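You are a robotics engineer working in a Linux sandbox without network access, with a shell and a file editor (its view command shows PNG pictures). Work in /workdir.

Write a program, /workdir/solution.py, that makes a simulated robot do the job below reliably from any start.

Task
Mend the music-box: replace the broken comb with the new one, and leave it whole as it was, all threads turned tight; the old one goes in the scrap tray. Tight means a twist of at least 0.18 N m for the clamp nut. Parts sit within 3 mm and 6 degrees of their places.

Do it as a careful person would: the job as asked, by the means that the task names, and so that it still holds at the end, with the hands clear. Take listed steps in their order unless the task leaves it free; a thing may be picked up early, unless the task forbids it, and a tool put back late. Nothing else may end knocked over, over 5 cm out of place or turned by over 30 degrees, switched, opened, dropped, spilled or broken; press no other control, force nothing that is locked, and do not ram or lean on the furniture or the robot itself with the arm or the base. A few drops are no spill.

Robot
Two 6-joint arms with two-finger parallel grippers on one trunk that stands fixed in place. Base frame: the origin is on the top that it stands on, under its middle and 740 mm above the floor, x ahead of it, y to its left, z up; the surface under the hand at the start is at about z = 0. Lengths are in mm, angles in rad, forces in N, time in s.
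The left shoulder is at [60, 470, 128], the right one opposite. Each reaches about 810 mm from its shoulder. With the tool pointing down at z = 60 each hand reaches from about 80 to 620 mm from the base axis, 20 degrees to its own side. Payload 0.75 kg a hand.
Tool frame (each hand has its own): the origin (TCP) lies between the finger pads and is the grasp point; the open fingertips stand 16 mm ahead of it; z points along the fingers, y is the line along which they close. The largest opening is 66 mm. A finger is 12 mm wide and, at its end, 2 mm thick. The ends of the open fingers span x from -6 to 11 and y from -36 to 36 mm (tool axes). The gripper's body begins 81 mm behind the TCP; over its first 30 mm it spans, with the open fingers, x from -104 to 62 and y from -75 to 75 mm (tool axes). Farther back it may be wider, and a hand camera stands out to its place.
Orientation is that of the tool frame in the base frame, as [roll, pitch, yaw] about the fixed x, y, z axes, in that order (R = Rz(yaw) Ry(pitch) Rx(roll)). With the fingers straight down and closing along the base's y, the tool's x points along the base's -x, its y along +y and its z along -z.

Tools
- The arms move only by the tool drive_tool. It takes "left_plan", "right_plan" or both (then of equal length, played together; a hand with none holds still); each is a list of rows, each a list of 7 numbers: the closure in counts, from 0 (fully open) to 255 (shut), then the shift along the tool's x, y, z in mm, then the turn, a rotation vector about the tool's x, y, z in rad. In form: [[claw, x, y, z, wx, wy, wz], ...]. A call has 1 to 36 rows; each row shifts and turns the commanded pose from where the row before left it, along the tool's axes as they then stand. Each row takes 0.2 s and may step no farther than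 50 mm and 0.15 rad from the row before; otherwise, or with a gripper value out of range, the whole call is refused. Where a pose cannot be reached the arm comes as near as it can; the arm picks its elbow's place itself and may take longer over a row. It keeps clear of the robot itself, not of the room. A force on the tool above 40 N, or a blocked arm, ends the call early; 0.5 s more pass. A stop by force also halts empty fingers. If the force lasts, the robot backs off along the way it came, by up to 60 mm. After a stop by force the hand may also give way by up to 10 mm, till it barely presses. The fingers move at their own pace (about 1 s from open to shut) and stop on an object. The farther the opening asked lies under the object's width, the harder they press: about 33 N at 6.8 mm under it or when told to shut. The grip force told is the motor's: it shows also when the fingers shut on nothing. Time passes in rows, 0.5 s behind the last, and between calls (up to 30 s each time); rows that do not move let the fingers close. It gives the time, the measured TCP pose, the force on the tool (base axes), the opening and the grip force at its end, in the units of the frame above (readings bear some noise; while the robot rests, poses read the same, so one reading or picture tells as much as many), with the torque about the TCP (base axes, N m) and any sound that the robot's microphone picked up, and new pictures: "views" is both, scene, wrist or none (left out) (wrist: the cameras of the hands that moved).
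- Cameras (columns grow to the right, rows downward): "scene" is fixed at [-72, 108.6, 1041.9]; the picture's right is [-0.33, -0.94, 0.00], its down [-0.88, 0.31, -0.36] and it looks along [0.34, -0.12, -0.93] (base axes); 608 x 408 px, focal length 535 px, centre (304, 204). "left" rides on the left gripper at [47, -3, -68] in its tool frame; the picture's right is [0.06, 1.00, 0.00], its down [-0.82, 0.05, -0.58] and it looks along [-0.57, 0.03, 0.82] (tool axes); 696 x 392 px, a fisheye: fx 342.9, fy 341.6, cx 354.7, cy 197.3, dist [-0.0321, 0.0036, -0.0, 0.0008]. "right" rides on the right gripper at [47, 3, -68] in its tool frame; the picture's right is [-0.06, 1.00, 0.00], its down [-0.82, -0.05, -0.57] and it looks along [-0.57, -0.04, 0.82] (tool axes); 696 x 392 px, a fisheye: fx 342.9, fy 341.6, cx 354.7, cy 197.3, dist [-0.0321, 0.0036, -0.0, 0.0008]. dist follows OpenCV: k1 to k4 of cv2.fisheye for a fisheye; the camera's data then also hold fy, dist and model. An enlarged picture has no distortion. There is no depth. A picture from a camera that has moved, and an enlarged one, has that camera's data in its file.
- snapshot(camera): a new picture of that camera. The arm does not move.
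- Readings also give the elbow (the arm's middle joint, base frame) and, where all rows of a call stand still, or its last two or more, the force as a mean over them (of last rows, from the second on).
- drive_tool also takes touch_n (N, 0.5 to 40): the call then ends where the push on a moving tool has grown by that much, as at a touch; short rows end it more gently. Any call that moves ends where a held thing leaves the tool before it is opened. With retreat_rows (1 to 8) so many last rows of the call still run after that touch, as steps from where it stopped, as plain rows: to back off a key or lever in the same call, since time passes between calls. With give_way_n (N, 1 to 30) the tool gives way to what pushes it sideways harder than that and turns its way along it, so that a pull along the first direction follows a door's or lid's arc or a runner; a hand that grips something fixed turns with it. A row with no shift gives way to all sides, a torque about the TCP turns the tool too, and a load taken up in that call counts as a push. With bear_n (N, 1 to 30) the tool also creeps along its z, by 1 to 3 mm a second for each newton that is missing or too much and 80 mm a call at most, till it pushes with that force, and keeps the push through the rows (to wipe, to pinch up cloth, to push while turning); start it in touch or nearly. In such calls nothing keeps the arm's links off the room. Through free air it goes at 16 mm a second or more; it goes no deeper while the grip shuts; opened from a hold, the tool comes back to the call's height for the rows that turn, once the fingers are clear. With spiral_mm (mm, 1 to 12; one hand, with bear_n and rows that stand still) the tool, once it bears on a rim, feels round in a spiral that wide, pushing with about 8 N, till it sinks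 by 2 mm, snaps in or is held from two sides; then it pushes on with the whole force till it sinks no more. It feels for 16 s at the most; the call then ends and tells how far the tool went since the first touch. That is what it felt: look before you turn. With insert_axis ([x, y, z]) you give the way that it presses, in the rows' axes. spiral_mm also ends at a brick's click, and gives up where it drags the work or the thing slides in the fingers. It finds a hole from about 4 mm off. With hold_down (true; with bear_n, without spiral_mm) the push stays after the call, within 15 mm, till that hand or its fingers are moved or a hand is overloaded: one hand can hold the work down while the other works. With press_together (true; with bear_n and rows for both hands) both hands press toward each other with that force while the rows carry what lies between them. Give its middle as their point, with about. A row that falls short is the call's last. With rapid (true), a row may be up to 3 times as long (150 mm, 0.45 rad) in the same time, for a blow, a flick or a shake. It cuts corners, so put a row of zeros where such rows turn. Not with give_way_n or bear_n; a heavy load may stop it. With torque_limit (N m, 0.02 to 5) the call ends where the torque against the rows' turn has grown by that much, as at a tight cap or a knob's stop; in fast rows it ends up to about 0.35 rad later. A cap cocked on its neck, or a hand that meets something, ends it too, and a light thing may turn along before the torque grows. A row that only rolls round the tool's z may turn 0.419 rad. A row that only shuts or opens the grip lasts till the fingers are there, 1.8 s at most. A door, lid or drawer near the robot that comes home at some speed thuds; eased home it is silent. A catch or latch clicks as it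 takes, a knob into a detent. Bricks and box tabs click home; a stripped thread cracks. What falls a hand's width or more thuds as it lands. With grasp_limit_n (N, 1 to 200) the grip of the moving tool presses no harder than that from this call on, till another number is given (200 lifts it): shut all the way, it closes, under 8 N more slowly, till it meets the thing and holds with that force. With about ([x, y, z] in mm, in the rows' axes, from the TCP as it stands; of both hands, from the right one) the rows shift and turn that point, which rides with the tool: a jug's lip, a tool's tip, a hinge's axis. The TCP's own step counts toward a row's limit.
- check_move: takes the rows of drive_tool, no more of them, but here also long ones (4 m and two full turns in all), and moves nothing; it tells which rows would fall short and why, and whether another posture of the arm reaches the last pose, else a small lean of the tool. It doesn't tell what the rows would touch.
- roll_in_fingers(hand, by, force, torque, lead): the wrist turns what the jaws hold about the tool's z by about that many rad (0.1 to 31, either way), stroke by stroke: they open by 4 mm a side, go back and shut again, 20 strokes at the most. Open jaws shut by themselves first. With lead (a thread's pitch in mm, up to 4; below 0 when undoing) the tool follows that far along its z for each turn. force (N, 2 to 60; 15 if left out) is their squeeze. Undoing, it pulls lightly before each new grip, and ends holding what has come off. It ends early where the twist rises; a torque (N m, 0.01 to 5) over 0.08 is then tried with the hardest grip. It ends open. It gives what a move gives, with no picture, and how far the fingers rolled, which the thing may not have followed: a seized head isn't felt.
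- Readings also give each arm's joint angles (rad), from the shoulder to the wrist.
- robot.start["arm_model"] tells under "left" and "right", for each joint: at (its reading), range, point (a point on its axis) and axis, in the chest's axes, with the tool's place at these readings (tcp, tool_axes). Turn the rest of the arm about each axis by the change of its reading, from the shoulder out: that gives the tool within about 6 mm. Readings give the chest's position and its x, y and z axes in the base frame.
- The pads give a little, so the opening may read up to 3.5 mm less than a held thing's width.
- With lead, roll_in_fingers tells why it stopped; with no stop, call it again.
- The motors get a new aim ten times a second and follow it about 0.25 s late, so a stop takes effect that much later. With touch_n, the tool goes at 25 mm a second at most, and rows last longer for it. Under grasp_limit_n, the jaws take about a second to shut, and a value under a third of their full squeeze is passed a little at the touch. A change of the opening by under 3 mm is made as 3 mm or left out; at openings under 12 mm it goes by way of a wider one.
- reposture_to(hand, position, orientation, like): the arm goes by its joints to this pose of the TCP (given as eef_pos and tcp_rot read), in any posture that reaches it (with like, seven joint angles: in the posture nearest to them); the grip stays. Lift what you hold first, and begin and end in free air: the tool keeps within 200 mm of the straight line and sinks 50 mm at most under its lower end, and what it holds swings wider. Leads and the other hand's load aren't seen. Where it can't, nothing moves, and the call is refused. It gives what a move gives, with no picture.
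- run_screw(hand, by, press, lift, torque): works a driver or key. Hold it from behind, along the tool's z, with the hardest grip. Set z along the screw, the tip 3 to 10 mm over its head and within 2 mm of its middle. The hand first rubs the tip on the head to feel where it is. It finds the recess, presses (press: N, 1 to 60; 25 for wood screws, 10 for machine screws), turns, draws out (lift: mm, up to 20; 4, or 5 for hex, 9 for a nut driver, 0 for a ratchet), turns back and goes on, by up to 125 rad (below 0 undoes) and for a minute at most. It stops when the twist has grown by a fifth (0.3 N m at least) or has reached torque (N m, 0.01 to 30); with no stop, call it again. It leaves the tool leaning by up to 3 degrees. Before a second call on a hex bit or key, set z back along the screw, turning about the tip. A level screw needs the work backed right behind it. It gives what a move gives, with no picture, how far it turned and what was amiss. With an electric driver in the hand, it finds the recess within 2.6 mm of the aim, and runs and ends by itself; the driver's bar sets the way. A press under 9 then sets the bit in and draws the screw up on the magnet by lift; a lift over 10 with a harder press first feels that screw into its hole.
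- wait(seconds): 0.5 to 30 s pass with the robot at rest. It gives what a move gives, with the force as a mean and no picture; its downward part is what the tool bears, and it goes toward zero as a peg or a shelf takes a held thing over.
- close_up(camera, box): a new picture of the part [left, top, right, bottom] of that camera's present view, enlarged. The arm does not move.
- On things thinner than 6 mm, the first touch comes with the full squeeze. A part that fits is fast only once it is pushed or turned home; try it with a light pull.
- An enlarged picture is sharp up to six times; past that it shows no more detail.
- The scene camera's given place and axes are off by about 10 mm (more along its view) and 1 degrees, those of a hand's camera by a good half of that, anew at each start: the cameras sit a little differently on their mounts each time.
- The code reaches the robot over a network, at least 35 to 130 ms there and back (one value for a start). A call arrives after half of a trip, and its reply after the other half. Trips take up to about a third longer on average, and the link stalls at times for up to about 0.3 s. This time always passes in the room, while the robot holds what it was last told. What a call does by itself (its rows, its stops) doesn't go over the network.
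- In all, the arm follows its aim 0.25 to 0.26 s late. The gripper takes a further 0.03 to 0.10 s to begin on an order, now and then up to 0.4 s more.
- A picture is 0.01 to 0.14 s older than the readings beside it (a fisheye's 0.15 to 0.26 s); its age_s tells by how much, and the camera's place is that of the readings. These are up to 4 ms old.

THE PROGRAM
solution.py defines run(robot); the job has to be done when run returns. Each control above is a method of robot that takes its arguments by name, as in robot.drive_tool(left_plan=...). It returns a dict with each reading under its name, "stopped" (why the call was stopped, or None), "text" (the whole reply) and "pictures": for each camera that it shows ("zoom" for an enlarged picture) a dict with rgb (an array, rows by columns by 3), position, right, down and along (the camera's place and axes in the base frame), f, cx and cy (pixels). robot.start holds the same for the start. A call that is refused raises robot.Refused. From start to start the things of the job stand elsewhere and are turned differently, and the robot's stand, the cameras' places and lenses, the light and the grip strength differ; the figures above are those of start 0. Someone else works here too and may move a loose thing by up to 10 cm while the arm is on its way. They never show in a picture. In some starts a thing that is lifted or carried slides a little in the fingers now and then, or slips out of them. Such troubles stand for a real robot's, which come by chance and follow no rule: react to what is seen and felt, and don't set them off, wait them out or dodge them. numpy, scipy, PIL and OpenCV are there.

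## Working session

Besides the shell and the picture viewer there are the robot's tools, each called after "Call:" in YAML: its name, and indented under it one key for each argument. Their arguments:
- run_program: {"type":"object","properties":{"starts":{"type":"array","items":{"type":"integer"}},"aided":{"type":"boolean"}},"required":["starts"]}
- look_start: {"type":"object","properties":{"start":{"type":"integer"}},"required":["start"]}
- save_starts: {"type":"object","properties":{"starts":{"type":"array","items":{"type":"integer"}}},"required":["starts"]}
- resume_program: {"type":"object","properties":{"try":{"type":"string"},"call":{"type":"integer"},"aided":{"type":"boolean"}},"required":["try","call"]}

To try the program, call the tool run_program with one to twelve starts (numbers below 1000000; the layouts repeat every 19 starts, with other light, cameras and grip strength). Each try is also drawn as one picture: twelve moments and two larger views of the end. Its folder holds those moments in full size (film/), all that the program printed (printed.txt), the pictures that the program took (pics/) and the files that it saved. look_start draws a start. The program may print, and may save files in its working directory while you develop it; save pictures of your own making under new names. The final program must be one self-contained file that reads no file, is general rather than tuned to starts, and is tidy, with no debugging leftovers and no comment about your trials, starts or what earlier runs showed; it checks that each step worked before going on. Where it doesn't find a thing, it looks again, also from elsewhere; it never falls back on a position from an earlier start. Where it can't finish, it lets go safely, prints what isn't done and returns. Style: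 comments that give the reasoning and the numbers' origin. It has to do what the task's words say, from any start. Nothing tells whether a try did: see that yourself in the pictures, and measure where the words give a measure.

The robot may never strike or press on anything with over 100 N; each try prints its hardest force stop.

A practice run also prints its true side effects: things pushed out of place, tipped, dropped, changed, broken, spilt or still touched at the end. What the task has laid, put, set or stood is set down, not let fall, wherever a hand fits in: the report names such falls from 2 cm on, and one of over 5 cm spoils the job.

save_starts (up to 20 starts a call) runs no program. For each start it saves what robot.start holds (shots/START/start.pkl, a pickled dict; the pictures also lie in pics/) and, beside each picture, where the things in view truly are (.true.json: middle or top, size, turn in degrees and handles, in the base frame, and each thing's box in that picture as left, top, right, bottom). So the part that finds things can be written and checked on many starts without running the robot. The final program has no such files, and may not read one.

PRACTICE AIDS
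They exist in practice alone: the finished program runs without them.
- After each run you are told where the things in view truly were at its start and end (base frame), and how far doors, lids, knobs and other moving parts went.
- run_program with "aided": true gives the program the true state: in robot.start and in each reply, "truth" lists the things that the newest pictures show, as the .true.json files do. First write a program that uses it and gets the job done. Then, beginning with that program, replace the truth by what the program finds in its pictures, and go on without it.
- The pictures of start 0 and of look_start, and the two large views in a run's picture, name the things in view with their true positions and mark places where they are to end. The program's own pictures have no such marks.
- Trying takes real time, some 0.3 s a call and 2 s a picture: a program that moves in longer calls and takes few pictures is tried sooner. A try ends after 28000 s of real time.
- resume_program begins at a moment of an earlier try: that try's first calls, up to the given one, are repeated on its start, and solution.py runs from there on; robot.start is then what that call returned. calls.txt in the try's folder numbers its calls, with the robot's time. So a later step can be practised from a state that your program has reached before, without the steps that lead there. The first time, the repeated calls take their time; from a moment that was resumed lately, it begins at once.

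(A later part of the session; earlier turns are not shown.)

```bash
cd /workdir && cat src/30_models.py src/40_hand.py
```

```text
# ---------------------------------------------------------------- shapes
# Sizes were measured in enlarged pictures. Each thing's frame has its origin under its middle and x along its length.
# On the box, y points from the studs to the cylinder. A block is (x0, x1, y0, y1, z0, z1).

WOOD = (-149.3, 149.3, -79.3, 79.3, 0.4, 21.2)
PLATE = (-134.3, 134.3, -67.0, 67.0, 22.0, 26.2)
BED = (-61.8, 61.8, -48.9, -22.3, 26.2, 42.0)
WORKS = [(-116, 73, 17, 64, 27, 70), (-126, 120, 31, 53, 27, 62), (88, 126, 32, 52, 62, 82)]
STUDS = [(-45.0, -39.0, -39.0, -33.0, 42.0, 68.0), (39.0, 45.0, -39.0, -33.0, 42.0, 68.0)]
SCREW_X, SCREW_Y, SCREW_TOP = 125.8, 58.1, 29.0
STUD_X, STUD_Y, STUD_TOP, STUD_RADIUS, STUD_TIP = 42.0, -36.0, 68.0, 3.0, 2.0
HOLE_RADIUS, COMB_HOLE_Y = 3.55, -21.0
TRAY, TRAY_FLOOR, TRAY_WALL = (-90.0, 90.0, -65.0, 65.0, 0.0, 25.0), 4.0, 6.0
BAR, BAR_ON_EDGE = (-60.0, 60.0, -11.0, 11.0, 0.0, 7.8), (-60.0, 60.0, -3.9, 3.9, 0.0, 22.0)
NUT_RADIUS, NUT_HEIGHT, NUT_HOLE = 13.05, 14.0, 3.16
HUB_RADIUS, HUB_HEIGHT = 7.0, 5.0
COMB_BACK = (-59.9, 59.9, -33.75, -8.0, 0.0, 10.0)
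COMB_TEETH = (-58.15, 58.15, -12.0, 34.75, 7.0, 9.45)

# Where the parts belong on the box.
COMB_SEAT = shift(0, -15, 42)
BAR_SEAT = shift(0, STUD_Y, 52)
NUT_SEATS = {end: shift(end * STUD_X, STUD_Y, 60) for end in (-1, 1)}
# The nuts wait on the bare plate beside the bed, out of the fingers' way.
NUT_RESTS = {end: shift(end * 96, STUD_Y, PLATE[5]) for end in (-1, 1)}

# A finger's outline as its camera sees it, from the front of its root round the tip to the back of its root.
# Tool frame, y counted from the finger's inner face.
FINGER = np.array([[15.3, 18.1, -20], [8.4, 1.45, 16], [8.4, -0.1, 16], [-1.5, -0.1, 16], [-14.2, 3.4, -18]])
TIP = 16.0
# The gripper's body meets the table when the hand slants by 48 degrees one way or 60 the other. A quarter turn
# from this slant stays 8 degrees short of both.
SLANT = math.radians(39)


def finger_corners(gap, sign):
    return (FINGER + [0, gap / 2, 0]) * [1, sign, 1]


def finger_edges(gap):
    edges = Edges()
    for sign in (-1, 1):
        a, b, c, d, e = finger_corners(gap, sign)
        edges += line(a, b, [1, sign, 0], LIGHTER, 3) + line(b, c, [1, 0, 1], LIGHTER)
        edges += line(c, d, [0, -sign, 0], LIGHTER, 1.7) + line(d, e, [0, -sign, 0], LIGHTER, 2)
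    return edges


def shrunk(block, by):
    return np.array(block) + np.tile([by, -by], 3)


class Thing:
    """A rigid thing. It stands on the table, or its holder (the box, the tray, a hand) carries it.

    edges(eye) gives its edges as seen from a point in its own frame. Its blocks hide edges behind them; its bulk is
    what a hand has to keep clear of.
    """

    blocks = ()
    # How far it may have been turned since a hand last saw it, and the steps in which that is searched (degrees).
    swing, stride = 40, 5
    postures = (0,)

    def __init__(self, name):
        self.name, self.bulk, self.posture = name, self.blocks, 0
        self.holder, self.local, self.seen_by, self.lost_by = None, None, None, None

    def lie(self, posture):
        self.posture = posture

    def has_its_colour(self, view, place):
        """A large thing is known well enough by its edges."""
        return True

    @property
    def known(self):
        return self.local is not None and not self.lost_by and (not isinstance(self.holder, Thing) or self.holder.known)

    @property
    def place(self):
        return self.local if self.holder is None else self.holder.place @ self.local

    @place.setter
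    def place(self, place):
        self.local = place if self.holder is None else inverse(self.holder.place) @ place

    def headings(self):
        """The headings at which it has to be looked for."""
        swing = self.swing if self.seen_by or not self.swing else 180
        return heading_of(self.place) + np.radians(range(-swing, swing + 1, self.stride))

    def give(self, holder, local=None):
        """Passes it to another holder, where it is or at that holder's given spot."""
        place = self.place if local is None else None
        self.holder, self.local = holder, local
        if local is None:
            self.place = place


class Box(Thing):
    blocks = [BED, *WORKS]

    def __init__(self):
        super().__init__('music-box')
        self.bulk = [*self.blocks, WOOD, PLATE, *STUDS]

    def edges(self, eye):
        edges = outline(WOOD, eye, LIGHTER, 6, rounding=3.7) + outline(PLATE, eye, LESS_YELLOW, 6) + outline(BED, eye, WARMER, weight=0.6)
        for end in (-1, 1):
            edges += ring(end * SCREW_X, -SCREW_Y, SCREW_TOP, 1.6, LIGHTER, 8) + ring(end * SCREW_X, SCREW_Y, SCREW_TOP, 1.6, LIGHTER, 8)
            edges += upright(end * STUD_X, STUD_Y, BED[5] + 1, STUD_TOP - 1.5, STUD_RADIUS, eye, ANY)
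            edges += ring(end * STUD_X, STUD_Y, STUD_TOP, STUD_TIP, ANY, 8)
        return edges


class Tray(Thing):
    def __init__(self):
        super().__init__('scrap tray')
        x0, x1, y0, y1, _, top = TRAY
        self.bulk = [(x0, x1, y0, y1, 0, TRAY_FLOOR), *[(x, x + TRAY_WALL, y0, y1, 0, top) for x in (x0, x1 - TRAY_WALL)],
                     *[(x0, x1, y, y + TRAY_WALL, 0, top) for y in (y0, y1 - TRAY_WALL)]]

    def edges(self, eye):
        return outline(TRAY, eye, LESS_RED, 6, rounding=1.0)


class Part(Thing):
    """A thing that gets picked up.

    grips are poses of the TCP in its frame, width is what the jaws read on it, and play is how far it may settle in
    them: along and about its own axes, at the fingertips. slide is how much farther it may go if it slips.
    """

    swing = 180
    slide = (3, 3, 3, 0.05, 0.1, 0.05)
    # The score that a close look has to reach after a fall.
    convincing = 0.6

    def __init__(self, name, seat, grips, width, play):
        super().__init__(name)
        self.seat, self.grips, self.width, self.play = seat, grips, width, np.array(play)
        self.as_gripped, self.failed = None, []

    def holds(self):
        """All the grips by which it can be got out of a tight spot."""
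        return self.grips

    def misses(self, hand, grip):
        """How often that hand and grip have failed since it was last picked up."""
        return sum(other is hand and np.allclose(tried, grip) for other, tried in self.failed)

    def width_at(self, grip):
        return self.width

    def tool_at(self, grip):
        return self.place @ grip

    @property
    def held(self):
        return self.holder is not None and not isinstance(self.holder, Thing)

    @property
    def raised(self):
        """How far over its seat it is, while the box holds it."""
        return self.local[2, 3] - self.seat[2, 3]

    @property
    def on_studs(self):
        return (isinstance(self.holder, Box) and self.posture == 0
                and np.linalg.norm((self.local - self.seat)[:2, 3]) < 3 and self.local[2, 3] < STUD_TOP + 3)

    @property
    def seated(self):
        return self.on_studs and self.raised < 2 and tilt_of(self.local) < 0.06

    def holes(self, y, z):
        """With the studs in them they make no clear edges."""
        return Edges() if self.on_studs else sum((ring(end * STUD_X, y, z, HOLE_RADIUS, ANY if self.held else LIGHTER, 14) for end in (-1, 1)), Edges())


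def end_grip(end, x, y, z, lean=0.0):
    """The fingers across a long part near one end, with the camera outward, so that it looks along the part."""
    return downward([end * x, y, z], 0 if end > 0 else math.pi) @ twist([0, 0, 0, 0, lean, 0])


class Comb(Part):
    """At 68 mm a comb is too wide for the jaws. But its back stands out 2 mm beyond the teeth at each end, and there it
    can be pinched, with one finger's slanting flank right up against the teeth's plate."""

    blocks = [COMB_BACK, COMB_TEETH]
    # Its colour bears a fit out, and its teeth may be hidden under the cylinder.
    convincing = 0.5

    def __init__(self, name, shade, kind):
        grips = [end_grip(end, 62.7, COMB_HOLE_Y, TIP + 1.0, 0.04) for end in (-1, 1)]
        super().__init__(name, COMB_SEAT, grips, 24.5, [1.5, 1.5, 0.7, 0.06, 0.06, 0.05])
        self.shade, self.kind = shade, kind

    def has_its_colour(self, view, place):
        return view.shade(place, lattice((54, 8, 0), (6, 4, 1)) + [0, COMB_HOLE_Y, COMB_BACK[5]]) == self.shade

    def edges(self, eye):
        """The rim of its top. Its sides mirror what lies around them, so they make no edges."""
        (_, length, rear, step, _, top), (_, span, _, front, _, teeth) = self.blocks
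        kind = self.kind | (REDDER if self.lost_by or isinstance(self.holder, Tray) else 0)
        edges = line([1 - length, rear, top], [length - 1, rear, top], [0, -1, 0], kind, 3)
        edges += line([1 - span, front, teeth], [span - 1, front, teeth], [0, 1, 0], kind, 5)
        for end in (-1, 1):
            edges += line([end * length, rear + 1, top], [end * length, step - 1, top], [end, 0, 0], kind, 2)
            edges += line([end * span, step + 1, teeth], [end * span, front - 1, teeth], [end, 0, 0], kind, 4)
        return edges + self.holes(COMB_HOLE_Y, top)


class Bar(Part):
    """It is the same on both faces. After a fall it may stand on its edge, which is posture 1."""

    postures = (0, 1)

    def __init__(self):
        grips = [end_grip(end, 26, 0, TIP + 2.0) for end in (-1, 1)]
        super().__init__('clamp bar', BAR_SEAT, grips, 21.4, [1.0, 1.5, 1.0, 0.04, 0.02, 0.03])
        self.lie(0)

    def lie(self, posture):
        self.posture = posture
        self.blocks = self.bulk = [BAR_ON_EDGE if posture else BAR]

    def has_its_colour(self, view, place):
        """In the glare of the lamp it is as white as steel."""
        return view.shade(place, lattice((54, 2, 0), (6, 2, 1)) + [0, 0, self.blocks[0][5]]) in ('brass', 'steel')

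    def holds(self):
        return self.grips if self.on_studs else [end_grip(end, x, 0, TIP + 2.0) for x in (26, 0, 48) for end in (-1, 1)]

    def edges(self, eye):
        if self.posture:
            # Only its short ends tell it from the box's long edges, so they count for more.
            edges = outline(BAR_ON_EDGE, eye, LESS_YELLOW, 2)
            edges.weight += 4 * np.abs(edges.along[:, 1])
            return edges
        return outline(BAR, eye, LESS_YELLOW | REDDER | DARKER, 3, top=True) + self.holes(0, BAR[5])


class Nut(Part):
    """A knurled disc on a hub. It is taken with the camera behind the box, from where the box shows best.

    After a fall it may stand on its rim or lie on its face. These postures are one and two quarter turns about its
    frame's x. The frame itself stays level, under the disc's middle.
    """

    # Its tilt cannot be told from its rim.
    slide = (3, 3, 3, 0, 0, 0)
    postures, stride = (0, 1, 2), 12
    # For each posture: the height of the disc's middle, and of the fingertips round it.
    middles, tips = (9.5, 12.6, 4.5), (4.5, 8.0, 2.5)
    across = 23.9

    def __init__(self, end):
        super().__init__('left nut' if end < 0 else 'right nut', NUT_SEATS[end], [], 0, [2.0, 1.5, 2.5, 0.015, 0.015, 0.01])
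        self.rest = NUT_RESTS[end]
        self.lie(0)

    def lie(self, posture):
        self.posture, self.swing, self.width = posture, 180 * (posture == 1), self.across
        self.shape = twist([0, 0, self.middles[posture], -posture * math.pi / 2, 0, 0]) @ shift(z=-self.middles[0])
        self.blocks = self.bulk = [(-11, 11, -9, 5, 0, 2 * self.middles[1]) if posture == 1 else (-11, 11, -11, 11, 0, NUT_HEIGHT)]
        self.grips = [self.grip_at(-math.pi / 2)]

    def grip_at(self, heading):
        return downward([0, 0, TIP + self.tips[self.posture]], heading)

    def holds(self):
        if self.posture == 1:
            return [self.grip_at(end * math.pi / 2) for end in (-1, 1)] + [shift(y=-2) @ self.grip_at(heading) for heading in (0, math.pi)]
        # One that leans is taken by the two sides that are level.
        grips = [self.grip_at(heading) for heading in np.radians(range(-90, 270, 15))]
        return [grip for grip in grips if abs((self.place @ grip)[2, 1]) < 0.12]

    def width_at(self, grip):
        """Across its faces the pads meet the hub, or the disc alone."""
        return 11.0 if self.posture == 1 and abs(grip[1, 1]) > 0.7 else self.across

    def tool_at(self, grip):
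        """The fingers do not follow its lean."""
        middle = apply(self.place, [0, 0, self.middles[self.posture]])
        return shift(*middle) @ pose(levelling(self.place)) @ shift(*-middle) @ self.place @ grip

    def has_its_colour(self, view, place):
        """On the picture's scale of warmth, steel reads under 0.7, and brass and the tray read from 1.2 to 5."""
        within = np.concatenate([ring(0, 0, z, radius, ANY).points for z in (7, 12) for radius in (6, 10)])
        return np.percentile(view.sample(view.layers, view.seen(place @ self.shape, within))[:, 2], 25) < 1

    def turning_grip(self):
        """A slanting grip that keeps the fingertips 2 mm off the table, before and after a quarter turn."""
        x, z = (4.0, 12.5) if self.posture == 1 else (0.0, 14.0)
        return downward([0, 0, self.middles[self.posture]], -math.pi / 2) @ twist([0, 0, 0, 0, SLANT, 0]) @ shift(-x, 0, -z)

    def edges(self, eye):
        """Its knurled rim is a rougher edge than its hole, and its wall mirrors what it stands on."""
        eye = apply(inverse(self.shape), eye)
        edges = Edges()
        for z, up, radius in ((NUT_HEIGHT, 1, NUT_RADIUS), (HUB_HEIGHT, -1, NUT_RADIUS), (0, -1, HUB_RADIUS)):
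            rim = ring(0, 0, z, radius, WARMER if self.on_studs else ANY, int(7.7 * radius), 0.3)
            if (eye[2] - z) * up > 0:
                edges += rim
            elif self.posture == 1:
                edges += rim[((eye - rim.points) * rim.out).sum(1) > 0]
        if self.posture == 1:
            edges += upright(0, 0, HUB_HEIGHT, NUT_HEIGHT, NUT_RADIUS, eye, ANY, 1.0)
        if abs(eye[2] - NUT_HEIGHT / 2) > 0.4 * np.linalg.norm(eye[:2]):
            edges += ring(0, 0, NUT_HEIGHT * (eye[2] > 0), NUT_HOLE, LIGHTER | COOLER, 18)
        # The disc hides the hub from above, and the hub hides part of the disc from below.
        z, radius = (HUB_HEIGHT, NUT_RADIUS) if eye[2] > HUB_HEIGHT else (0, HUB_RADIUS)
        way = (z - edges.points[:, 2:]) / (eye[2] - edges.points[:, 2:])
        crossing = edges.points + way * (eye - edges.points)
        return edges[(way[:, 0] < 1e-6) | (np.linalg.norm(crossing[:, :2], axis=1) > radius)].moved(self.shape)


def model_of(thing, things):
    """A thing's edges with those of the parts on it, less what it and its neighbours hide."""
    root = thing.holder if isinstance(thing.holder, Thing) else thing
    family = [(other, np.eye(4) if other is thing else other.local if other.holder is thing else inverse(thing.place) @ other.place)
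              for other in things if other is thing or root in (other, other.holder) and not other.lost_by]

    def model(eye):
        edges = thing.edges(eye)
        for part, place in family:
            if part.holder is thing:
                # Parts have play on their studs, so they count for less.
                edges += part.edges(apply(inverse(place), eye)).moved(place, 0.4)
        hidden = np.zeros(len(edges), bool)
        for part, place in family:
            if not (part is thing and isinstance(thing, Nut)):
                back = inverse(place)
                hidden |= behind(apply(back, edges.points), apply(back, eye), [shrunk(block, 0.8) for block in part.blocks])
        return edges[~hidden]
    return model


# ---------------------------------------------------------------- the arms

OPENING = 66.0
ROLL_LIMIT, BEND_LIMIT = 3.05, 2.17
SHOULDER_HEIGHT = 113.0
# The readings list seven joints, of which the third is a blank.
JOINTS = [0, 1, 3, 4, 5, 6]
# The joints stick within 5 to 14 mrad of their aim, the last one has play besides. Those that stand still while the
# hand goes down are shaken loose before a fine move, by these shares of a swing that dies away.
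SHAKE = np.array([0.8, 0, 0, 1, 0, 1.7])
# How far each joint trails its aim while it moves (rad), from stepping it to and fro.
DRAG = np.array([0.0022, 0.012, 0.008, 0.0035, 0.005, 0.0015])
# A wall may stand this close beside a shoulder.
ELBOW_ROOM = 105.0


class Hand:
    """An arm with its gripper and camera. It takes and gives true poses, and allows for the readings' error."""

    def __init__(self, robot, side, readings):
        self.robot, self.side, self.readings = robot, side, readings
        self.sign = 1 if side == 'left' else -1
        arm = readings['arm_model'][side]
        chest = pose(np.transpose(readings['chest axes']), readings['chest position'])
        self.joint_zero = np.array(arm['at'])[JOINTS]
        self.joint_points = apply(chest, arm['point'])[JOINTS]
        self.joint_axes = unit(np.array(arm['axis']) @ chest[:3, :3].T)[JOINTS]
        self.shoulder = self.joint_points[0, :2]
        # The camera's place on the gripper as the robot's description gives it; calibrate() refines it.
        s = self.sign
        axes = np.column_stack([[0.06 * s, 0.9982, 0], [-0.817, 0.049 * s, -0.5745], [-0.5735, 0.035 * s, 0.8185]])
        self.mount = pose(Rotation.from_matrix(axes).as_matrix(), [47, -2.8 * s, -68.1])
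        self.error_turn, self.error_shift = np.eye(3), np.zeros(3)
        self.claw = 255 * (1 - self.gap / OPENING)
        self.anchored_at, self.calibrated = None, False
        # Where the arm has been told to be, and how far each joint trails that.
        self.aim, self.lag = self.read, np.zeros(6)

    def reading(self, name):
        return np.array(self.readings[f'{self.side}_{name}'])

    @property
    def gap(self):
        return float(self.reading('finger_gap'))

    @property
    def read(self):
        return pose(Rotation.from_euler('xyz', self.reading('tcp_rot')).as_matrix(), self.reading('eef_pos'))

    def bearing(self, point):
        away = np.asarray(point)[:2] - self.shoulder
        return math.atan2(away[1], away[0])

    def distance(self, point):
        return np.linalg.norm(np.asarray(point)[:2] - self.shoulder)

    def error_at(self, point):
        """The readings' error sits mostly in the wrist, so it swings round the shoulder with the arm."""
        swing = turn([0, 0, self.bearing(point)])
        return swing @ self.error_turn @ swing.T, swing @ self.error_shift

    @property
    def tool(self):
        read = self.read
        rot, pos = self.error_at(read[:3, 3])
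        return pose(rot @ read[:3, :3], read[:3, 3] + pos)

    place = tool

    def as_read(self, target):
        point = target[:3, 3]
        for _ in range(3):
            rot, pos = self.error_at(point)
            point = target[:3, 3] - pos
        return pose(rot.T @ target[:3, :3], point)

    def anchor(self, seen, known):
        """Learns the readings' error from a thing that shows at one pose and is known to be at another."""
        true, read = known @ inverse(seen) @ self.tool, self.read
        swing = turn([0, 0, self.bearing(read[:3, 3])])
        self.error_turn = swing.T @ true[:3, :3] @ read[:3, :3].T @ swing
        self.error_shift = swing.T @ (true[:3, 3] - read[:3, 3])
        self.anchored_at = read

    def doubt(self):
        """How far the tool may be from where it is thought to be (mm, rad): this grows with the way since the last anchor."""
        if self.anchored_at is None:
            return 12.0, 0.06
        way = as_twist(inverse(self.anchored_at) @ self.read)
        way = np.linalg.norm(way[:3]) + 60 * np.linalg.norm(way[3:])
        return min(0.8 + 0.04 * way, 8.0), min(0.008 + 0.00015 * way, 0.035)

    def roll_for(self, target):
        """The last joint's angle at a downward pose: 0 with the camera on the shoulder's side."""
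        return wrap(heading_of(target) - self.bearing(target[:3, 3]) - math.pi)

    def limits(self, read, spare=1.0):
        """How near a pose is to the arm's limits (1 is at them, less a share of the usual room to spare), each with the way off it.

        The wrist lies 185 mm behind the TCP, and both links are 303 mm long and 85 mm thick. The elbow's room comes last.
        """
        wrist, body = apply(read, [[0, 0, -185], [-25, 0, -100]])
        out, distance, height = unit(wrist[:2] - self.shoulder), self.distance(wrist), wrist[2] - SHOULDER_HEIGHT
        span, slope = math.hypot(distance, height), math.atan2(height, distance)
        fold = math.acos(min(span / 606, 1))
        bend = math.acos(np.clip(np.r_[out * math.cos(slope - fold), math.sin(slope - fold)] @ read[:3, 2], -1, 1))
        # By check_move the gripper meets the arm's foot 125 mm from the shoulder, or 175 mm when it stands across, and
        # the trunk, a post on the base axis, when the middle of its body is 100 mm from there.
        nearest = 127 + 13 * spare + min(70 * abs(math.sin(self.roll_for(read))), 50)
        # A nearly straight arm reads its joints' friction as 20 N and more.
        return [(span / (602 - 14 * spare), -out), (bend / (BEND_LIMIT - 0.1 * spare), -out), (nearest / distance, out),
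                ((100 + 3 * spare) / np.hypot(*body[:2]), unit(body[:2])),
                ((85 - 303 * math.cos(slope + fold)) * abs(out[1]) / ELBOW_ROOM, out)]

    def within_reach(self, target):
        """The nearest pose that the arm reaches. Above the work it also keeps its elbow in."""
        read = self.as_read(target)
        for _ in range(100):
            share, way = max(self.limits(read)[:None if target[2, 3] > 110 else -1], key=lambda limit: limit[0])
            if share <= 1:
                break
            read, target = shift(*3 * way) @ read, shift(*3 * way) @ target
        return target

    def strain(self, target, spare=1.0):
        """Under 1 if the arm can work at a pose and somewhat over it; the less, the easier. With no spare it can just get there."""
        read = self.as_read(target)
        *shares, elbow = (share for share, _ in self.limits(shift(z=15 + 25 * spare) @ read, spare))
        return max(*shares, min(elbow, 0.98), abs(self.roll_for(read)) / (ROLL_LIMIT - 0.03 - 0.22 * spare))

    def jacobian(self):
        """How the tool shifts and turns (base axes) with each joint."""
        link, columns = np.eye(4), []
        changes = self.reading('joint angles')[JOINTS] - self.joint_zero
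        for point, axis, change in zip(self.joint_points, self.joint_axes, changes):
            along = link[:3, :3] @ axis
            columns.append(np.r_[np.cross(along, self.read[:3, 3] - apply(link, point)), along])
            link = link @ shift(*point) @ pose(turn(axis * change)) @ shift(*-point)
        return np.transpose(columns)

    def call(self, control, **arguments):
        reply = getattr(self.robot, control)(**arguments)
        self.readings.update(reply)
        if reply.get('stopped') or 'bear_n' in arguments:
            # These set the aim back to where the arm is.
            self.aim, self.lag = self.read, np.zeros(6)
        return reply

    def play(self, rows, **options):
        for row in rows:
            self.aim = self.aim @ twist(row[1:])
        return self.call('drive_tool', **{f'{self.side}_plan': rows}, **options)['stopped']

    def rows(self, poses, step, turn_step):
        """Rows of drive_tool that lead from the present reading through these poses, also given as read."""
        rows, here = [], self.read
        for there in poses:
            whole = inverse(here) @ there
            rotation = turn_vector(whole)
            n = max(1, math.ceil(max(np.linalg.norm(whole[:3, 3]) / step, np.linalg.norm(rotation) / turn_step)))
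            rows += [[round(self.claw), *map(float, turn(-rotation * k / n) @ whole[:3, 3] / n), *map(float, rotation / n)]
                     for k in range(n)]
            here = there
        return rows

    def drive(self, poses, step=30.0, turn_step=0.12, **options):
        """Goes through poses given as read. Returns why it was stopped, or None."""
        start, rows = self.read, self.rows(poses, step, turn_step)
        for first in range(0, len(rows), 36):
            stopped = self.play(rows[first:first + 36], **options)
            if stopped:
                return stopped
        for here, there in zip([start] + poses, poses):
            self.lag = np.clip(self.lag + self.joint_change(here, there), -DRAG, DRAG)
        return None

    def glide(self, poses, *steps):
        """A move through free air. Where it ends, the joints trail their aim by their drag alone."""
        stopped = self.drive(poses, *steps)
        self.aim = self.with_joints(self.read, self.lag)
        return stopped

    def relax(self):
        """Takes back what the arm was told and has not done. It then neither pushes nor creeps on."""
        self.drive([self.read @ inverse(self.aim) @ self.read])
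        self.lag = np.zeros(6)

    def joint_change(self, here, there):
        return np.linalg.solve(self.jacobian(), np.r_[there[:3, 3] - here[:3, 3], turn_vector(there[:3, :3] @ here[:3, :3].T)])

    def with_joints(self, place, change):
        motion = self.jacobian() @ change
        return pose(turn(motion[3:]) @ place[:3, :3], place[:3, 3] + motion[:3])

    def creep(self, target, share=1.0, **options):
        """A short straight move. Joints that turn back are first led through their drag, or the hand would stray by 4 mm."""
        start, end = self.read, self.as_read(target)
        change = self.joint_change(start, end)
        lead = np.where(np.abs(change) > 0.0015, share * (DRAG * np.sign(change) - self.lag), 0)
        return self.drive([self.with_joints(start, lead), self.with_joints(end, lead)], **options)

    def nudge(self, x=0.0, y=0.0, z=0.0, **options):
        return self.drive([shift(x, y, z) @ self.read], **options)

    def way_to(self, target):
        """Poses along a long straight move. The hand rolls the way that keeps its last joint in range."""
        start = self.tool
        roll = self.roll_for(self.as_read(target)) - self.roll_for(self.read)

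        def heading_at(k):
            return roll * k + wrap(self.bearing((1 - k) * start[:3, 3] + k * target[:3, 3]) - self.bearing(start[:3, 3]))
        lean = turn_vector(turn([0, 0, -heading_at(1)]) @ target[:3, :3] @ start[:3, :3].T)
        n = max(1, math.ceil(max(abs(heading_at(1)) / 0.11, apart(target, start) / 20)))
        return [pose(turn([0, 0, heading_at(k)]) @ turn(lean * k) @ start[:3, :3], (1 - k) * start[:3, 3] + k * target[:3, 3])
                for k in np.arange(n + 1) / n]

    def approach(self, target, gain=1.0):
        """A fine move in free air, good to about half a millimetre: comes down on the target from 16 mm above."""
        end = self.read @ twist(gain * as_twist(inverse(self.read) @ self.as_read(target)))
        heights = (16, 16, 13, 10, 7.5, 5.5, 4, 2.5, 1.5, 0.5)
        swings = np.geomspace(0.026, 0.007, len(heights)) * (-1) ** np.arange(len(heights))
        path = [shift(z=z) @ self.with_joints(end, a * SHAKE) for z, a in zip(heights, swings)]
        return self.glide(path + [end])

    def roll(self, angle, rise=0.0, step=0.4, **options):
        """Turns about the fingers' axis, anticlockwise as seen from above."""
        n = max(1, math.ceil(abs(angle) / step))
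        return self.play([[round(self.claw), 0, 0, -rise / n, 0, 0, -angle / n]] * n, **options)

    def feel_down(self):
        """Bears lightly on what is under the load and feels round in a spiral till it sinks."""
        self.play([[round(self.claw), 0, 0, 0, 0, 0, 0]] * 2, bear_n=4, spiral_mm=3)

    def open_to(self, gap, **options):
        self.claw = 255 * (1 - gap / OPENING)
        self.drive([self.read], **options)

    def look(self):
        """A new picture from the hand's camera. Pictures come 0.2 s late, so the arm settles first."""
        self.call('wait', seconds=0.5)
        return View(self.call('snapshot', camera=self.side)['pictures'][self.side], self.tool @ self.mount)

    def without_fingers(self, view):
        view = view.copy()
        for sign in (-1, 1):
            a, b, c, d, e = view.seen(self.tool, finger_corners(self.gap, sign))
            # From their roots the fingers run on to the picture's side and bottom.
            far = view.picture['cx'] + sign * 400
            view.cover(np.array([a, b, c, d, e, 3 * e - 2 * d, [far, 500], [far, a[1] - 8], a + [sign * 40, -8]]), 3)
        return view

    def calibrate(self):
        """Finds where the camera sits from the outline of the fingers at two openings."""
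        sightings = []
        for gap in (24.0, 50.0):
            self.open_to(gap)
            view, edges = View(self.look().picture, np.eye(4)), finger_edges(self.gap).moved(inverse(self.mount))
            sightings.append((view, lambda eye, edges=edges: edges))
        # Cameras sit off by about 3 mm across their view, 7 mm along it and a third of a degree.
        starts = search(*sightings[-1], np.eye(4), lattice((12, 12, 21), (1.5, 1.5, 3)), span=5)
        best = max((fit(sightings, np.eye(4), [3, 3, 7] + [0.006] * 3, start=start) for _, start in starts), key=lambda f: f.score)
        if best.share > 0.6:
            self.mount, self.calibrated = self.mount @ inverse(best.place), True
```

```bash
cd /workdir && cat src/50_sight.py; sed -n 1,250p src/60_handling.py
```

```text
# ---------------------------------------------------------------- keeping track of the things

class Trouble(Exception):
    """A step did not work out."""


# The part of the table that the arms serve, as its middle and its reach along x and y.
TABLE_MIDDLE, TABLE_REACH = np.array([230.0, 0.0, 0.0]), (290, 520)
# Right fits find 60 to 95 % of a thing's edges, wrong ones under half. Glare and shade can cost a right one more,
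# so less will do where the thing shows just where it was expected.
SURE, LIKELY = 0.55, 0.4
WIDE = (8, 6, 4, 3, 2, 1.5)


def best_of(fits):
    return max(fits, key=lambda f: f.score)


def laid_flat(place, height):
    return flat(*place[:2, 3], heading_of(place), height)


def facing_as_before(thing, place):
    """A nut that lies flat looks the same all round, and the bar from both ends. They keep the heading that is nearest to their last."""
    turned = wrap(heading_of(thing.place) - heading_of(place))
    if not thing.swing:
        return place @ flat(0, 0, turned)
    return place @ flat(0, 0, math.pi) if isinstance(thing, Bar) and abs(turned) > math.pi / 2 else place


class World:
    """What is known of the things, and the ways to look at them."""

    def __init__(self, robot):
        readings = dict(robot.start)
        self.left, self.right = self.hands = [Hand(robot, side, readings) for side in ('left', 'right')]
        self.box, self.tray = Box(), Tray()
        self.old, self.new = Comb('broken comb', 'rust', LESS_RED | DARKER), Comb('new comb', 'steel', WARMER | DARKER)
        self.bar, self.nuts = Bar(), [Nut(-1), Nut(1)]
        self.things = [self.box, self.tray, self.old, self.new, self.bar, *self.nuts]
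        for part in (self.old, self.bar, *self.nuts):
            part.give(self.box, part.seat)

    def model(self, thing):
        return model_of(thing, self.things)

    def load(self, hand):
        return next((thing for thing in self.things if thing.holder is hand), None)

    def check_hold(self, hand):
        part = self.load(hand)
        if part and hand.gap < part.width - 6:
            part.give(None)
            part.lost_by = hand
            raise Trouble(f'the {part.name} has slipped out of the {hand.side} hand')

    def sweep(self, view, thing, centre, reach, headings, step, doubt):
        """Fits of a thing at the likeliest places in a wide area, best first."""
        sightings = [(view, self.model(thing))]
        starts = scan(*sightings[0], centre, reach, headings, step, most=6)
        # A wrist that is tilted against its readings shows a tall thing askew, so edges are also sought farther off.
        fits = [best_of(fit(sightings, start, doubt, first + WIDE) for first in ((), (16, 12))) for _, start in starts]
        return sorted(fits, key=lambda f: -f.score)

    def without_others(self, view, thing):
        """Masks the other things on the table, whose many edges could pass for this one's."""
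        for other in self.things:
            if other is not thing and other.known and other.holder is None:
                view = view.without(other.place, other.bulk)
        return view

    def may_be(self, view, thing, fitted):
        """The round feet of the trunk and the arms could pass for a nut, and so could the pictures on the leaflet beyond x = 470."""
        at = fitted.place[:3, 3]
        return (fitted.score > LIKELY and thing.has_its_colour(view, fitted.place)
                and np.hypot(*at[:2]) > 60 and min(hand.distance(at) for hand in self.hands) > 110 and at[0] < 470)

    def hints(self, thing):
        """Where on the table the scene camera may be showing a thing, best first. These places are some 20 mm off."""
        view = self.without_others(View(self.left.call('snapshot', camera='scene')['pictures']['scene']), thing)
        fits = []
        for posture in thing.postures:
            thing.lie(posture)
            headings = np.radians(range(0, 360 if thing.swing else 1, max(thing.stride, 6)))
            fits += self.sweep(view, thing, TABLE_MIDDLE, TABLE_REACH, headings, 3.0, [20, 20, 8, 0.015, 0.015, 0.1])
        places = []
        for f in sorted(fits, key=lambda f: -f.score):
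            if self.may_be(view, thing, f) and all(apart(f.place, other) > 15 for other in places):
                places.append(laid_flat(f.place, 0))
        return places

    def fit_around(self, view, thing, guess, doubt, reach, pivot=(0, 0, 0)):
        """The best fit from the last known place, or from the likeliest places within reach of it."""
        reaches = WIDE
        if isinstance(thing, Nut) and np.linalg.norm(view.eye(thing.place)) < 130:
            # This close a nut's knurls are 3 px deep, and its rim is their mean.
            view, reaches = view.copy().smooth(2.0), (8, 6, 5, 5)
        sightings = [(view, self.model(thing))]
        step = max(1.0, max(reach) / 6)
        starts = [start for _, start in search(*sightings[0], thing.place, lattice(reach, [step] * 3), span=2.5, most=2)]
        return best_of(fit(sightings, guess, doubt, reaches, start, pivot) for start in [thing.place, *starts])

    def look(self, hand):
        """A picture from a hand's camera, with the fingers and their load masked. Measures how the load sits in them."""
        whole = hand.look()
        view, part = hand.without_fingers(whole), self.load(hand)
        if part is None:
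            return view
        self.check_hold(hand)
        # A nut stands out in front of the fingers.
        shown = whole if isinstance(part, Nut) else view
        guess, pivot = hand.tool @ part.as_gripped, apply(inverse(part.local), [0, 0, TIP - 5])
        best = self.fit_around(shown, part, guess, part.play, (0, 0, 0), pivot)
        if best.score < SURE + 0.1:
            slid = self.fit_around(shown, part, part.place, part.play + part.slide, (6, 6, 6), pivot)
            if slid.score > max(best.score + 0.1, LIKELY):
                best, part.as_gripped = slid, inverse(hand.tool) @ slid.place
        self.note(hand, 'held', part, best)
        if best.score > LIKELY:
            part.place = best.place
        return view.without(part.place, [shrunk(block, -1.5) for block in part.blocks])

    def see(self, hand, thing):
        """Measures where a thing is in a new picture from that hand. Tells whether it was found."""
        view = self.look(hand)
        if thing.holder is None:
            return self.see_standing(hand, thing, view)
        return self.see_standing(hand, thing.holder, view) and self.see_resting(hand, thing, view)

    def see_resting(self, hand, part, view):
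        """Fits a part on the box or in the tray."""
        level = tilt_of(part.local) < 0.01
        if part.on_studs:
            # The studs leave it half a millimetre of play, but it may be stuck anywhere up their length.
            tilt = 0.002 if isinstance(part, Nut) else 0.03
            guess = self.box.place @ shift(z=part.raised) @ part.seat
            best = self.fit_around(view, part, guess, [0.3, 0.3, 4, tilt, tilt, 0.007], (0, 0, 12))
        else:
            doubt = [3, 3, 0.1, 0.002, 0.002, 0.05] if level else [3, 3, 2, 0.04, 0.04, 0.05]
            best = self.fit_around(view, part, part.place, doubt, (12, 12, 0))
        self.note(hand, 'part', part, best)
        if best.score < LIKELY:
            return False
        height = part.local[2, 3]
        part.place = facing_as_before(part, best.place)
        if part.seated or level and not part.on_studs:
            part.local = laid_flat(part.local, part.seat[2, 3] if part.seated else height)
        return True

    def see_standing(self, hand, thing, view):
        """Fits a thing on the table, first where it is expected and then all round there.

        It stands level and at a known height, which tells the readings' error in tilt and height.
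        """
        guess = thing.place
        far, askew = hand.doubt()
        if isinstance(thing, Nut):
            # It is too small to tell a tilt.
            askew = 0.004
        best, needed = Fit(guess), SURE
        if hand.anchored_at is not None:
            pivot = apply(inverse(guess), hand.tool[:3, 3])
            best = self.fit_around(view, thing, guess, [far] * 3 + [askew, askew, askew + (0.05 if thing.posture == 1 else 0.01)], [2 * far, 2 * far, far], pivot)
            if thing.seen_by is hand and np.linalg.norm(apply(best.place, pivot) - hand.tool[:3, 3]) < 2 * far:
                needed = LIKELY
        if best.score < SURE + 0.1 or thing.seen_by is not hand:
            wide = self.sweep(view, thing, guess[:3, 3], 130, thing.headings(), 3.0, [20, 20, 12, askew, askew, 0.1])[0]
            # A corner or two can be fitted in many ways, so it takes a good part of a thing to show that it has moved.
            part_seen = wide.count / len(self.model(thing)(view.eye(wide.place)))
            if wide.score > max(best.score + 0.03, SURE) and wide.score * part_seen > 0.22:
                best = wide
        self.note(hand, 'see', thing, best)
        if best.score < needed or tilt_of(best.place) > 0.2:
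            return False
        seen = facing_as_before(thing, best.place)
        rot, turned = levelling(seen), wrap(heading_of(guess) - heading_of(seen))
        if hand.anchored_at is None and abs(turned) < 0.15:
            # The scene camera's headings are good to a degree or two, better than those of a wrist.
            rot = turn([0, 0, turned]) @ rot
        tcp = hand.tool[:3, 3]
        known = shift(*tcp) @ pose(rot) @ shift(*-tcp) @ seen
        if abs(known[2, 3] - guess[2, 3]) > 2 * far + 6:
            return False
        known[2, 3] = guess[2, 3]
        hand.anchor(seen, known)
        view.camera = hand.tool @ hand.mount
        thing.place, thing.seen_by = known, hand
        return True


# ---------------------------------------------------------------- getting about, taking and putting

# From this height of the TCP a hand's camera takes in most of the box.
OVERVIEW = 200.0
ASIDES = ((0, 0), (0, 70), (0, -70), (-70, 0))
# The corners of the fingertips when they are open for a part.
TIP_SPOTS = np.array([[x, y, TIP] for x in (-8, 12) for y in (-24, 0, 24)], float)


# The lowest corners of the gripper's body.
BODY_SPOTS = np.array([[x, y, -81] for x in (-104, -20, 62) for y in (-75, 0, 75)], float)


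def underside(part, pitch=20.0):
    """Points on a part's lower faces, that far apart at the most."""
    def spread(a, b):
        return np.linspace(a, b, math.ceil((b - a) / pitch) + 1)
    return np.array([[x, y, block[4]] for block in part.blocks for x in spread(*block[:2]) for y in spread(*block[2:4])])


def open_fingers(width):
    """Points on the fingers when they are open for a part of that width."""
    root, tip = FINGER[0], FINGER[1]
    return np.array([[x, side * (width / 2 + 5.5 + y), z] for k in (0, 0.15, 0.3, 0.6, 1) for _, back, z in [tip + k * (root - tip)]
                     for x in (-2 - 12 * k, 3, 9 + 6 * k) for y in (0, back) for side in (-1, 1)])


class Handling(World):
    """The moves that every step is made of."""

    # Room under a hand on its way: this allows for the arm's sag and for a comb that droops.
    clearance = 18.0

    def obstacles(self, points, but):
        """For each block of the other things: the height of its top, and how far the points are beside it (or within it)."""
        for thing in self.things:
            if thing is not but and thing.known:
                x, y, _ = apply(inverse(thing.place), points).T
                for x0, x1, y0, y1, _, top in thing.bulk:
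                    dx, dy = np.maximum(x0 - x, x - x1), np.maximum(y0 - y, y - y1)
                    beside = np.where((dx > 0) & (dy > 0), np.hypot(dx, dy), np.maximum(dx, dy))
                    yield apply(thing.place, np.column_stack([x.clip(x0, x1), y.clip(y0, y1), 0 * x + top]))[:, 2], beside

    def floor_under(self, points, but=None, margin=30.0):
        """The height of what stands under or near each point. The margin covers the readings' error."""
        return functools.reduce(np.maximum, (top * (beside < margin) for top, beside in self.obstacles(points, but)), np.zeros(len(points)))

    def room(self, part, grip):
        """How much room the open fingers have round a part, up to 5 mm."""
        points = apply(part.tool_at(grip), np.concatenate([open_fingers(part.width_at(grip)), BODY_SPOTS]))
        # A part that seems to end just over the table in truth stands on it.
        lowest = apply(part.place, underside(part))[:, 2].min()
        if points[:, 2].min() < (lowest if lowest < 10 else 0) - 1:
            return -20.0
        return min(5.0, *(np.maximum(beside, 3 * (points[:, 2] - top + 1)).min() for top, beside in self.obstacles(points, part)))

    def travel(self, hand, target):
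        """Goes to a pose, with the other hand out of the way."""
        for other in self.hands:
            if other is not hand:
                self.rest(other)
        self.go(hand, target)

    def go(self, hand, target):
        """Goes to a pose over whatever lies between. A load is carried slowly and no higher than it must be."""
        part = self.load(hand)
        spots = np.concatenate([TIP_SPOTS, BODY_SPOTS] + ([apply(part.local, underside(part))] if part else []))
        target = hand.within_reach(target)
        way = [hand.tool, *map(hand.within_reach, hand.way_to(target)[1:])]
        ends = way[0][2, 3], target[2, 3]
        heights = []
        for place in way:
            points = apply(place, spots)
            needed = place[2, 3] + (self.floor_under(points, part) + self.clearance - points[:, 2]).max()
            heights.append(max(needed, max(ends) if part is None else min(ends)))
        heights = [max(heights[max(k - 1, 0):k + 2]) for k in range(len(way))]
        way = [shift(z=z - place[2, 3]) @ place for z, place in zip(heights, way)] + [target]
        way = [hand.as_read(hand.within_reach(place)) for place in (way if part else way[:-2:2] + way[-2:])]
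        stopped = hand.glide(way, *((21.0, 0.115) if part else (45.0, 0.14)))
        self.check_hold(hand)
        if stopped:
            # Whatever it met, it gets off it upward and keeps higher from now on.
            self.clearance += 10
            hand.nudge(z=40, step=8)
            raise Trouble(f'the {hand.side} arm was stopped on its way')
        if np.linalg.norm((hand.read - way[-1])[:3, 3]) > 30:
            raise Trouble(f'the {hand.side} arm has not got to the end of its way')

    def rest(self, hand):
        """Takes a hand out to its own side, clear of the other arm and of the scene camera's view."""
        target = downward([360, hand.shoulder[1], 250], math.pi)
        if np.linalg.norm(hand.read[:3, 3] - target[:3, 3]) > 40:
            self.go(hand, target)

    def hover_over(self, hand, point, heading, aside=(0, 0), height=OVERVIEW):
        """The fingers leave the view clear from under the camera to 80 mm behind the TCP."""
        if np.hypot(*point[:2]) < 130:
            heading = math.atan2(point[1], point[0])
        target = shift(*aside) @ downward([*point[:2], height], heading) @ shift(25)
        # It keeps off the trunk and the leaflet.
        target[:2, 3] *= max(1, 150 / np.hypot(*target[:2, 3]))
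        target[0, 3] = min(target[0, 3], 400)
        self.travel(hand, target)

    def find(self, hand, thing):
        """Sees a thing from where the hand is, or else from above and from round about."""
        if self.see(hand, thing):
            return
        heading = heading_of(hand.tool)
        for aside in ASIDES:
            self.hover_over(hand, thing.place[:3, 3], heading, aside)
            if self.see(hand, thing):
                return
        thing.lost_by = hand
        raise Trouble(f'the {thing.name} is not where it was')

    def lookouts(self, thing):
        """Takes a hand to one place after another from where a thing may show, and gives that hand and the place.

        First comes where the thing last was, then where the scene camera hints at it, and then the whole table.
        """
        if thing.lost_by:
            hand, last = thing.lost_by, laid_flat(thing.place, 0)
            hand.open_to(OPENING)
            heading = heading_of(hand.tool)
            for aside in ASIDES:
                self.hover_over(hand, last[:3, 3], heading, aside)
                yield hand, last
        for hand in self.hands:
            self.rest(hand)
        hints = self.hints(thing)[:3]
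        everywhere = [flat(x, y, math.pi / 2) for y in (-400, -250, -100, 100, 250, 400) for x in (220, 400)]
        for guess, aside in [(hint, aside) for aside in ASIDES[:3] for hint in hints] + [(spot, (0, 0)) for spot in everywhere]:
            hand = min(self.hands, key=lambda h: h.distance(guess[:3, 3]))
            # The picture is widest across the camera's side.
            across = min((guess @ downward([0, 0, 0], end * math.pi / 2) for end in (-1, 1)), key=lambda tool: abs(hand.roll_for(tool)))
            self.hover_over(hand, guess[:3, 3], heading_of(across), aside)
            yield hand, guess

    def locate(self, thing):
        """Finds a thing that stands on the table."""
        last = thing.local
        for hand, guess in self.lookouts(thing):
            thing.local, thing.seen_by = guess, None
            if self.see_standing(hand, thing, self.without_others(self.look(hand), thing)):
                thing.lost_by = None
                return
            thing.local = last
        raise Trouble(f'the {thing.name} is nowhere to be seen')

    def retrieve(self, part):
        """Finds a part that has got away. What looks like it from above is then looked at from close by."""
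        part.give(None)
        part.seen_by, tried = None, []
        for hand, last in self.lookouts(part):
            found = self.fallen(hand, part, last[:3, 3], 120, 2.0, tried)
            if found:
                middle = found[2][:3, 3]
                tried.append(found[2])
                height = max(middle[2] + (70 if isinstance(part, Nut) else 110), self.floor_under(middle[None], part, 60)[0] + 45)
                self.hover_over(hand, middle, heading_of(hand.tool), height=height)
                found = self.fallen(hand, part, middle, 20, 1.0)
            if found and found[0] > part.convincing:
                self.settle(part, *found[1:])
                part.seen_by, part.lost_by = hand, None
                return
        raise Trouble(f'the {part.name} is nowhere to be seen')

    def fallen(self, hand, part, point, reach, step, but=()):
        """The likeliest way in which a part lies near a point, by a new picture: its score, posture and place, or None."""
        view = self.look(hand)
        near = [thing for thing in (self.box, self.tray) if np.linalg.norm(thing.place[:2, 3] - point[:2]) < 260]
        any(self.see_standing(hand, thing, view) for thing in near)
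        for other in self.things:
            if other is not part and other.known and type(other) is type(part):
                view = view.without(other.place, other.blocks)
        found, doubt = [], [10, 10, 8] + [0.2 if isinstance(part, Comb) else 0.1] * 3
        for posture in part.postures:
            part.lie(posture)
            for height in (2, 25, 45, 62) if self.box in near else (2,):
                fits = self.sweep(view, part, np.r_[point[:2], height], reach, part.headings(), step, doubt)
                if posture == 1 and isinstance(part, Nut):
                    # Seen edge on, a nut's two sides are easily mixed up.
                    fits += [fit([(view, self.model(part))], f.place @ flat(0, 0, math.pi), doubt, WIDE) for f in fits[:2]]
                # Of two fits that are as good, the one that leans less is the likelier.
                found += [(f.score - 0.2 * tilt_of(f.place), posture, f.place) for f in fits if self.may_be(view, part, f)
                          and self.can_lie(part, f.place) and all(apart(f.place, other) > 15 for other in but)]
        found.sort(key=lambda f: -f[0])
        self.note(hand, 'fallen', part, found)
        return found[0] if found else None

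    def lies_free(self, part, place):
        return not self.floor_under(apply(place, underside(part, 5)), part, 4).any()

    def can_lie(self, part, place):
        """Whether a part at this place is neither in the air nor within something, and has something to lean on if it leans."""
        points = apply(place, underside(part, 5))
        over = points[:, 2] - self.floor_under(points, part, 1)
        return over.min() < 15 and np.median(over) > -15 and tilt_of(place) < (0.25 if self.lies_free(part, place) else 0.9)

    def settle(self, part, posture, place):
        """Works out what a part that was seen at this place lies on."""
        part.lie(posture)
        place = facing_as_before(part, place)
        floors = self.floor_under(apply(place, underside(part, 5)), part, 1)
        height = floors[floors < place[2, 3] + 6].max(initial=0)
        level = tilt_of(place) < (0.15 if isinstance(part, Nut) else 0.07) and abs(place[2, 3] - height) < 6
        if level and not height or self.lies_free(part, place):
            part.give(None, laid_flat(place, 0))
        else:
            holder = min((self.box, self.tray), key=lambda thing: apart(thing.place, place) - 50 * (thing is self.box))
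            part.give(holder, inverse(holder.place) @ (laid_flat(place, height) if level else place))

    def line_up(self, hand, thing, aim, miss, rounds=6):
        """Brings the hand to the pose aim(), looking at the thing after each move, till miss() is under 1 or the rounds are up."""
        for _ in range(12):
            self.find(hand, thing)
            target = aim()
            if hand.strain(target, 0) > 1.01:
                raise Trouble(f"the {thing.name} is out of the {hand.side} hand's reach")
            off = as_twist(inverse(target) @ hand.tool)
            if np.linalg.norm(off[:2]) > 20 or abs(off[2]) > 50 or abs(off[5]) > 0.2:
                self.travel(hand, shift(z=30) @ target)
                continue
            rounds -= 1
            # The demands ease as the rounds go by.
            if miss(off) < 1 + 0.1 * (5 - rounds) or rounds < 0:
                return
            # Each approach scatters anew, so a small error is only made up in part.
            hand.approach(target, 1.0 if np.linalg.norm(off[:3]) > 3 else 0.7)
        raise Trouble(f'the {hand.side} hand does not get to the {thing.name}')

    def reach_for(self, hand, part, grip):
        """Puts the open fingers round a part."""
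        part.width = part.width_at(grip)
        hand.open_to(part.width + 11)
        first_look = part.tool_at(grip)
        if part.on_studs and not isinstance(part, Nut):
            # Seen along its length the box only tells where it is by its end, so the first look is from out there.
            first_look = first_look @ shift(120 - abs(grip[0, 3]))
        if apart(first_look, hand.tool) > 40 or part.holder is None:
            height = OVERVIEW if part.holder else 100 if isinstance(part, Nut) else 150
            self.travel(hand, shift(z=height - first_look[2, 3]) @ first_look)
        # A comb's ledge is come at from outside.
        outside = shift(6 if isinstance(part, Comb) else 0)
        askew = 0.3 if not part.swing else 0.06 if isinstance(part, Nut) else 0.015
        self.line_up(hand, part, lambda: shift(z=15) @ part.tool_at(grip) @ outside,
                     lambda off: np.abs(off / [1.5, 1.0, 4, 0.02, 0.02, askew]).max())
```

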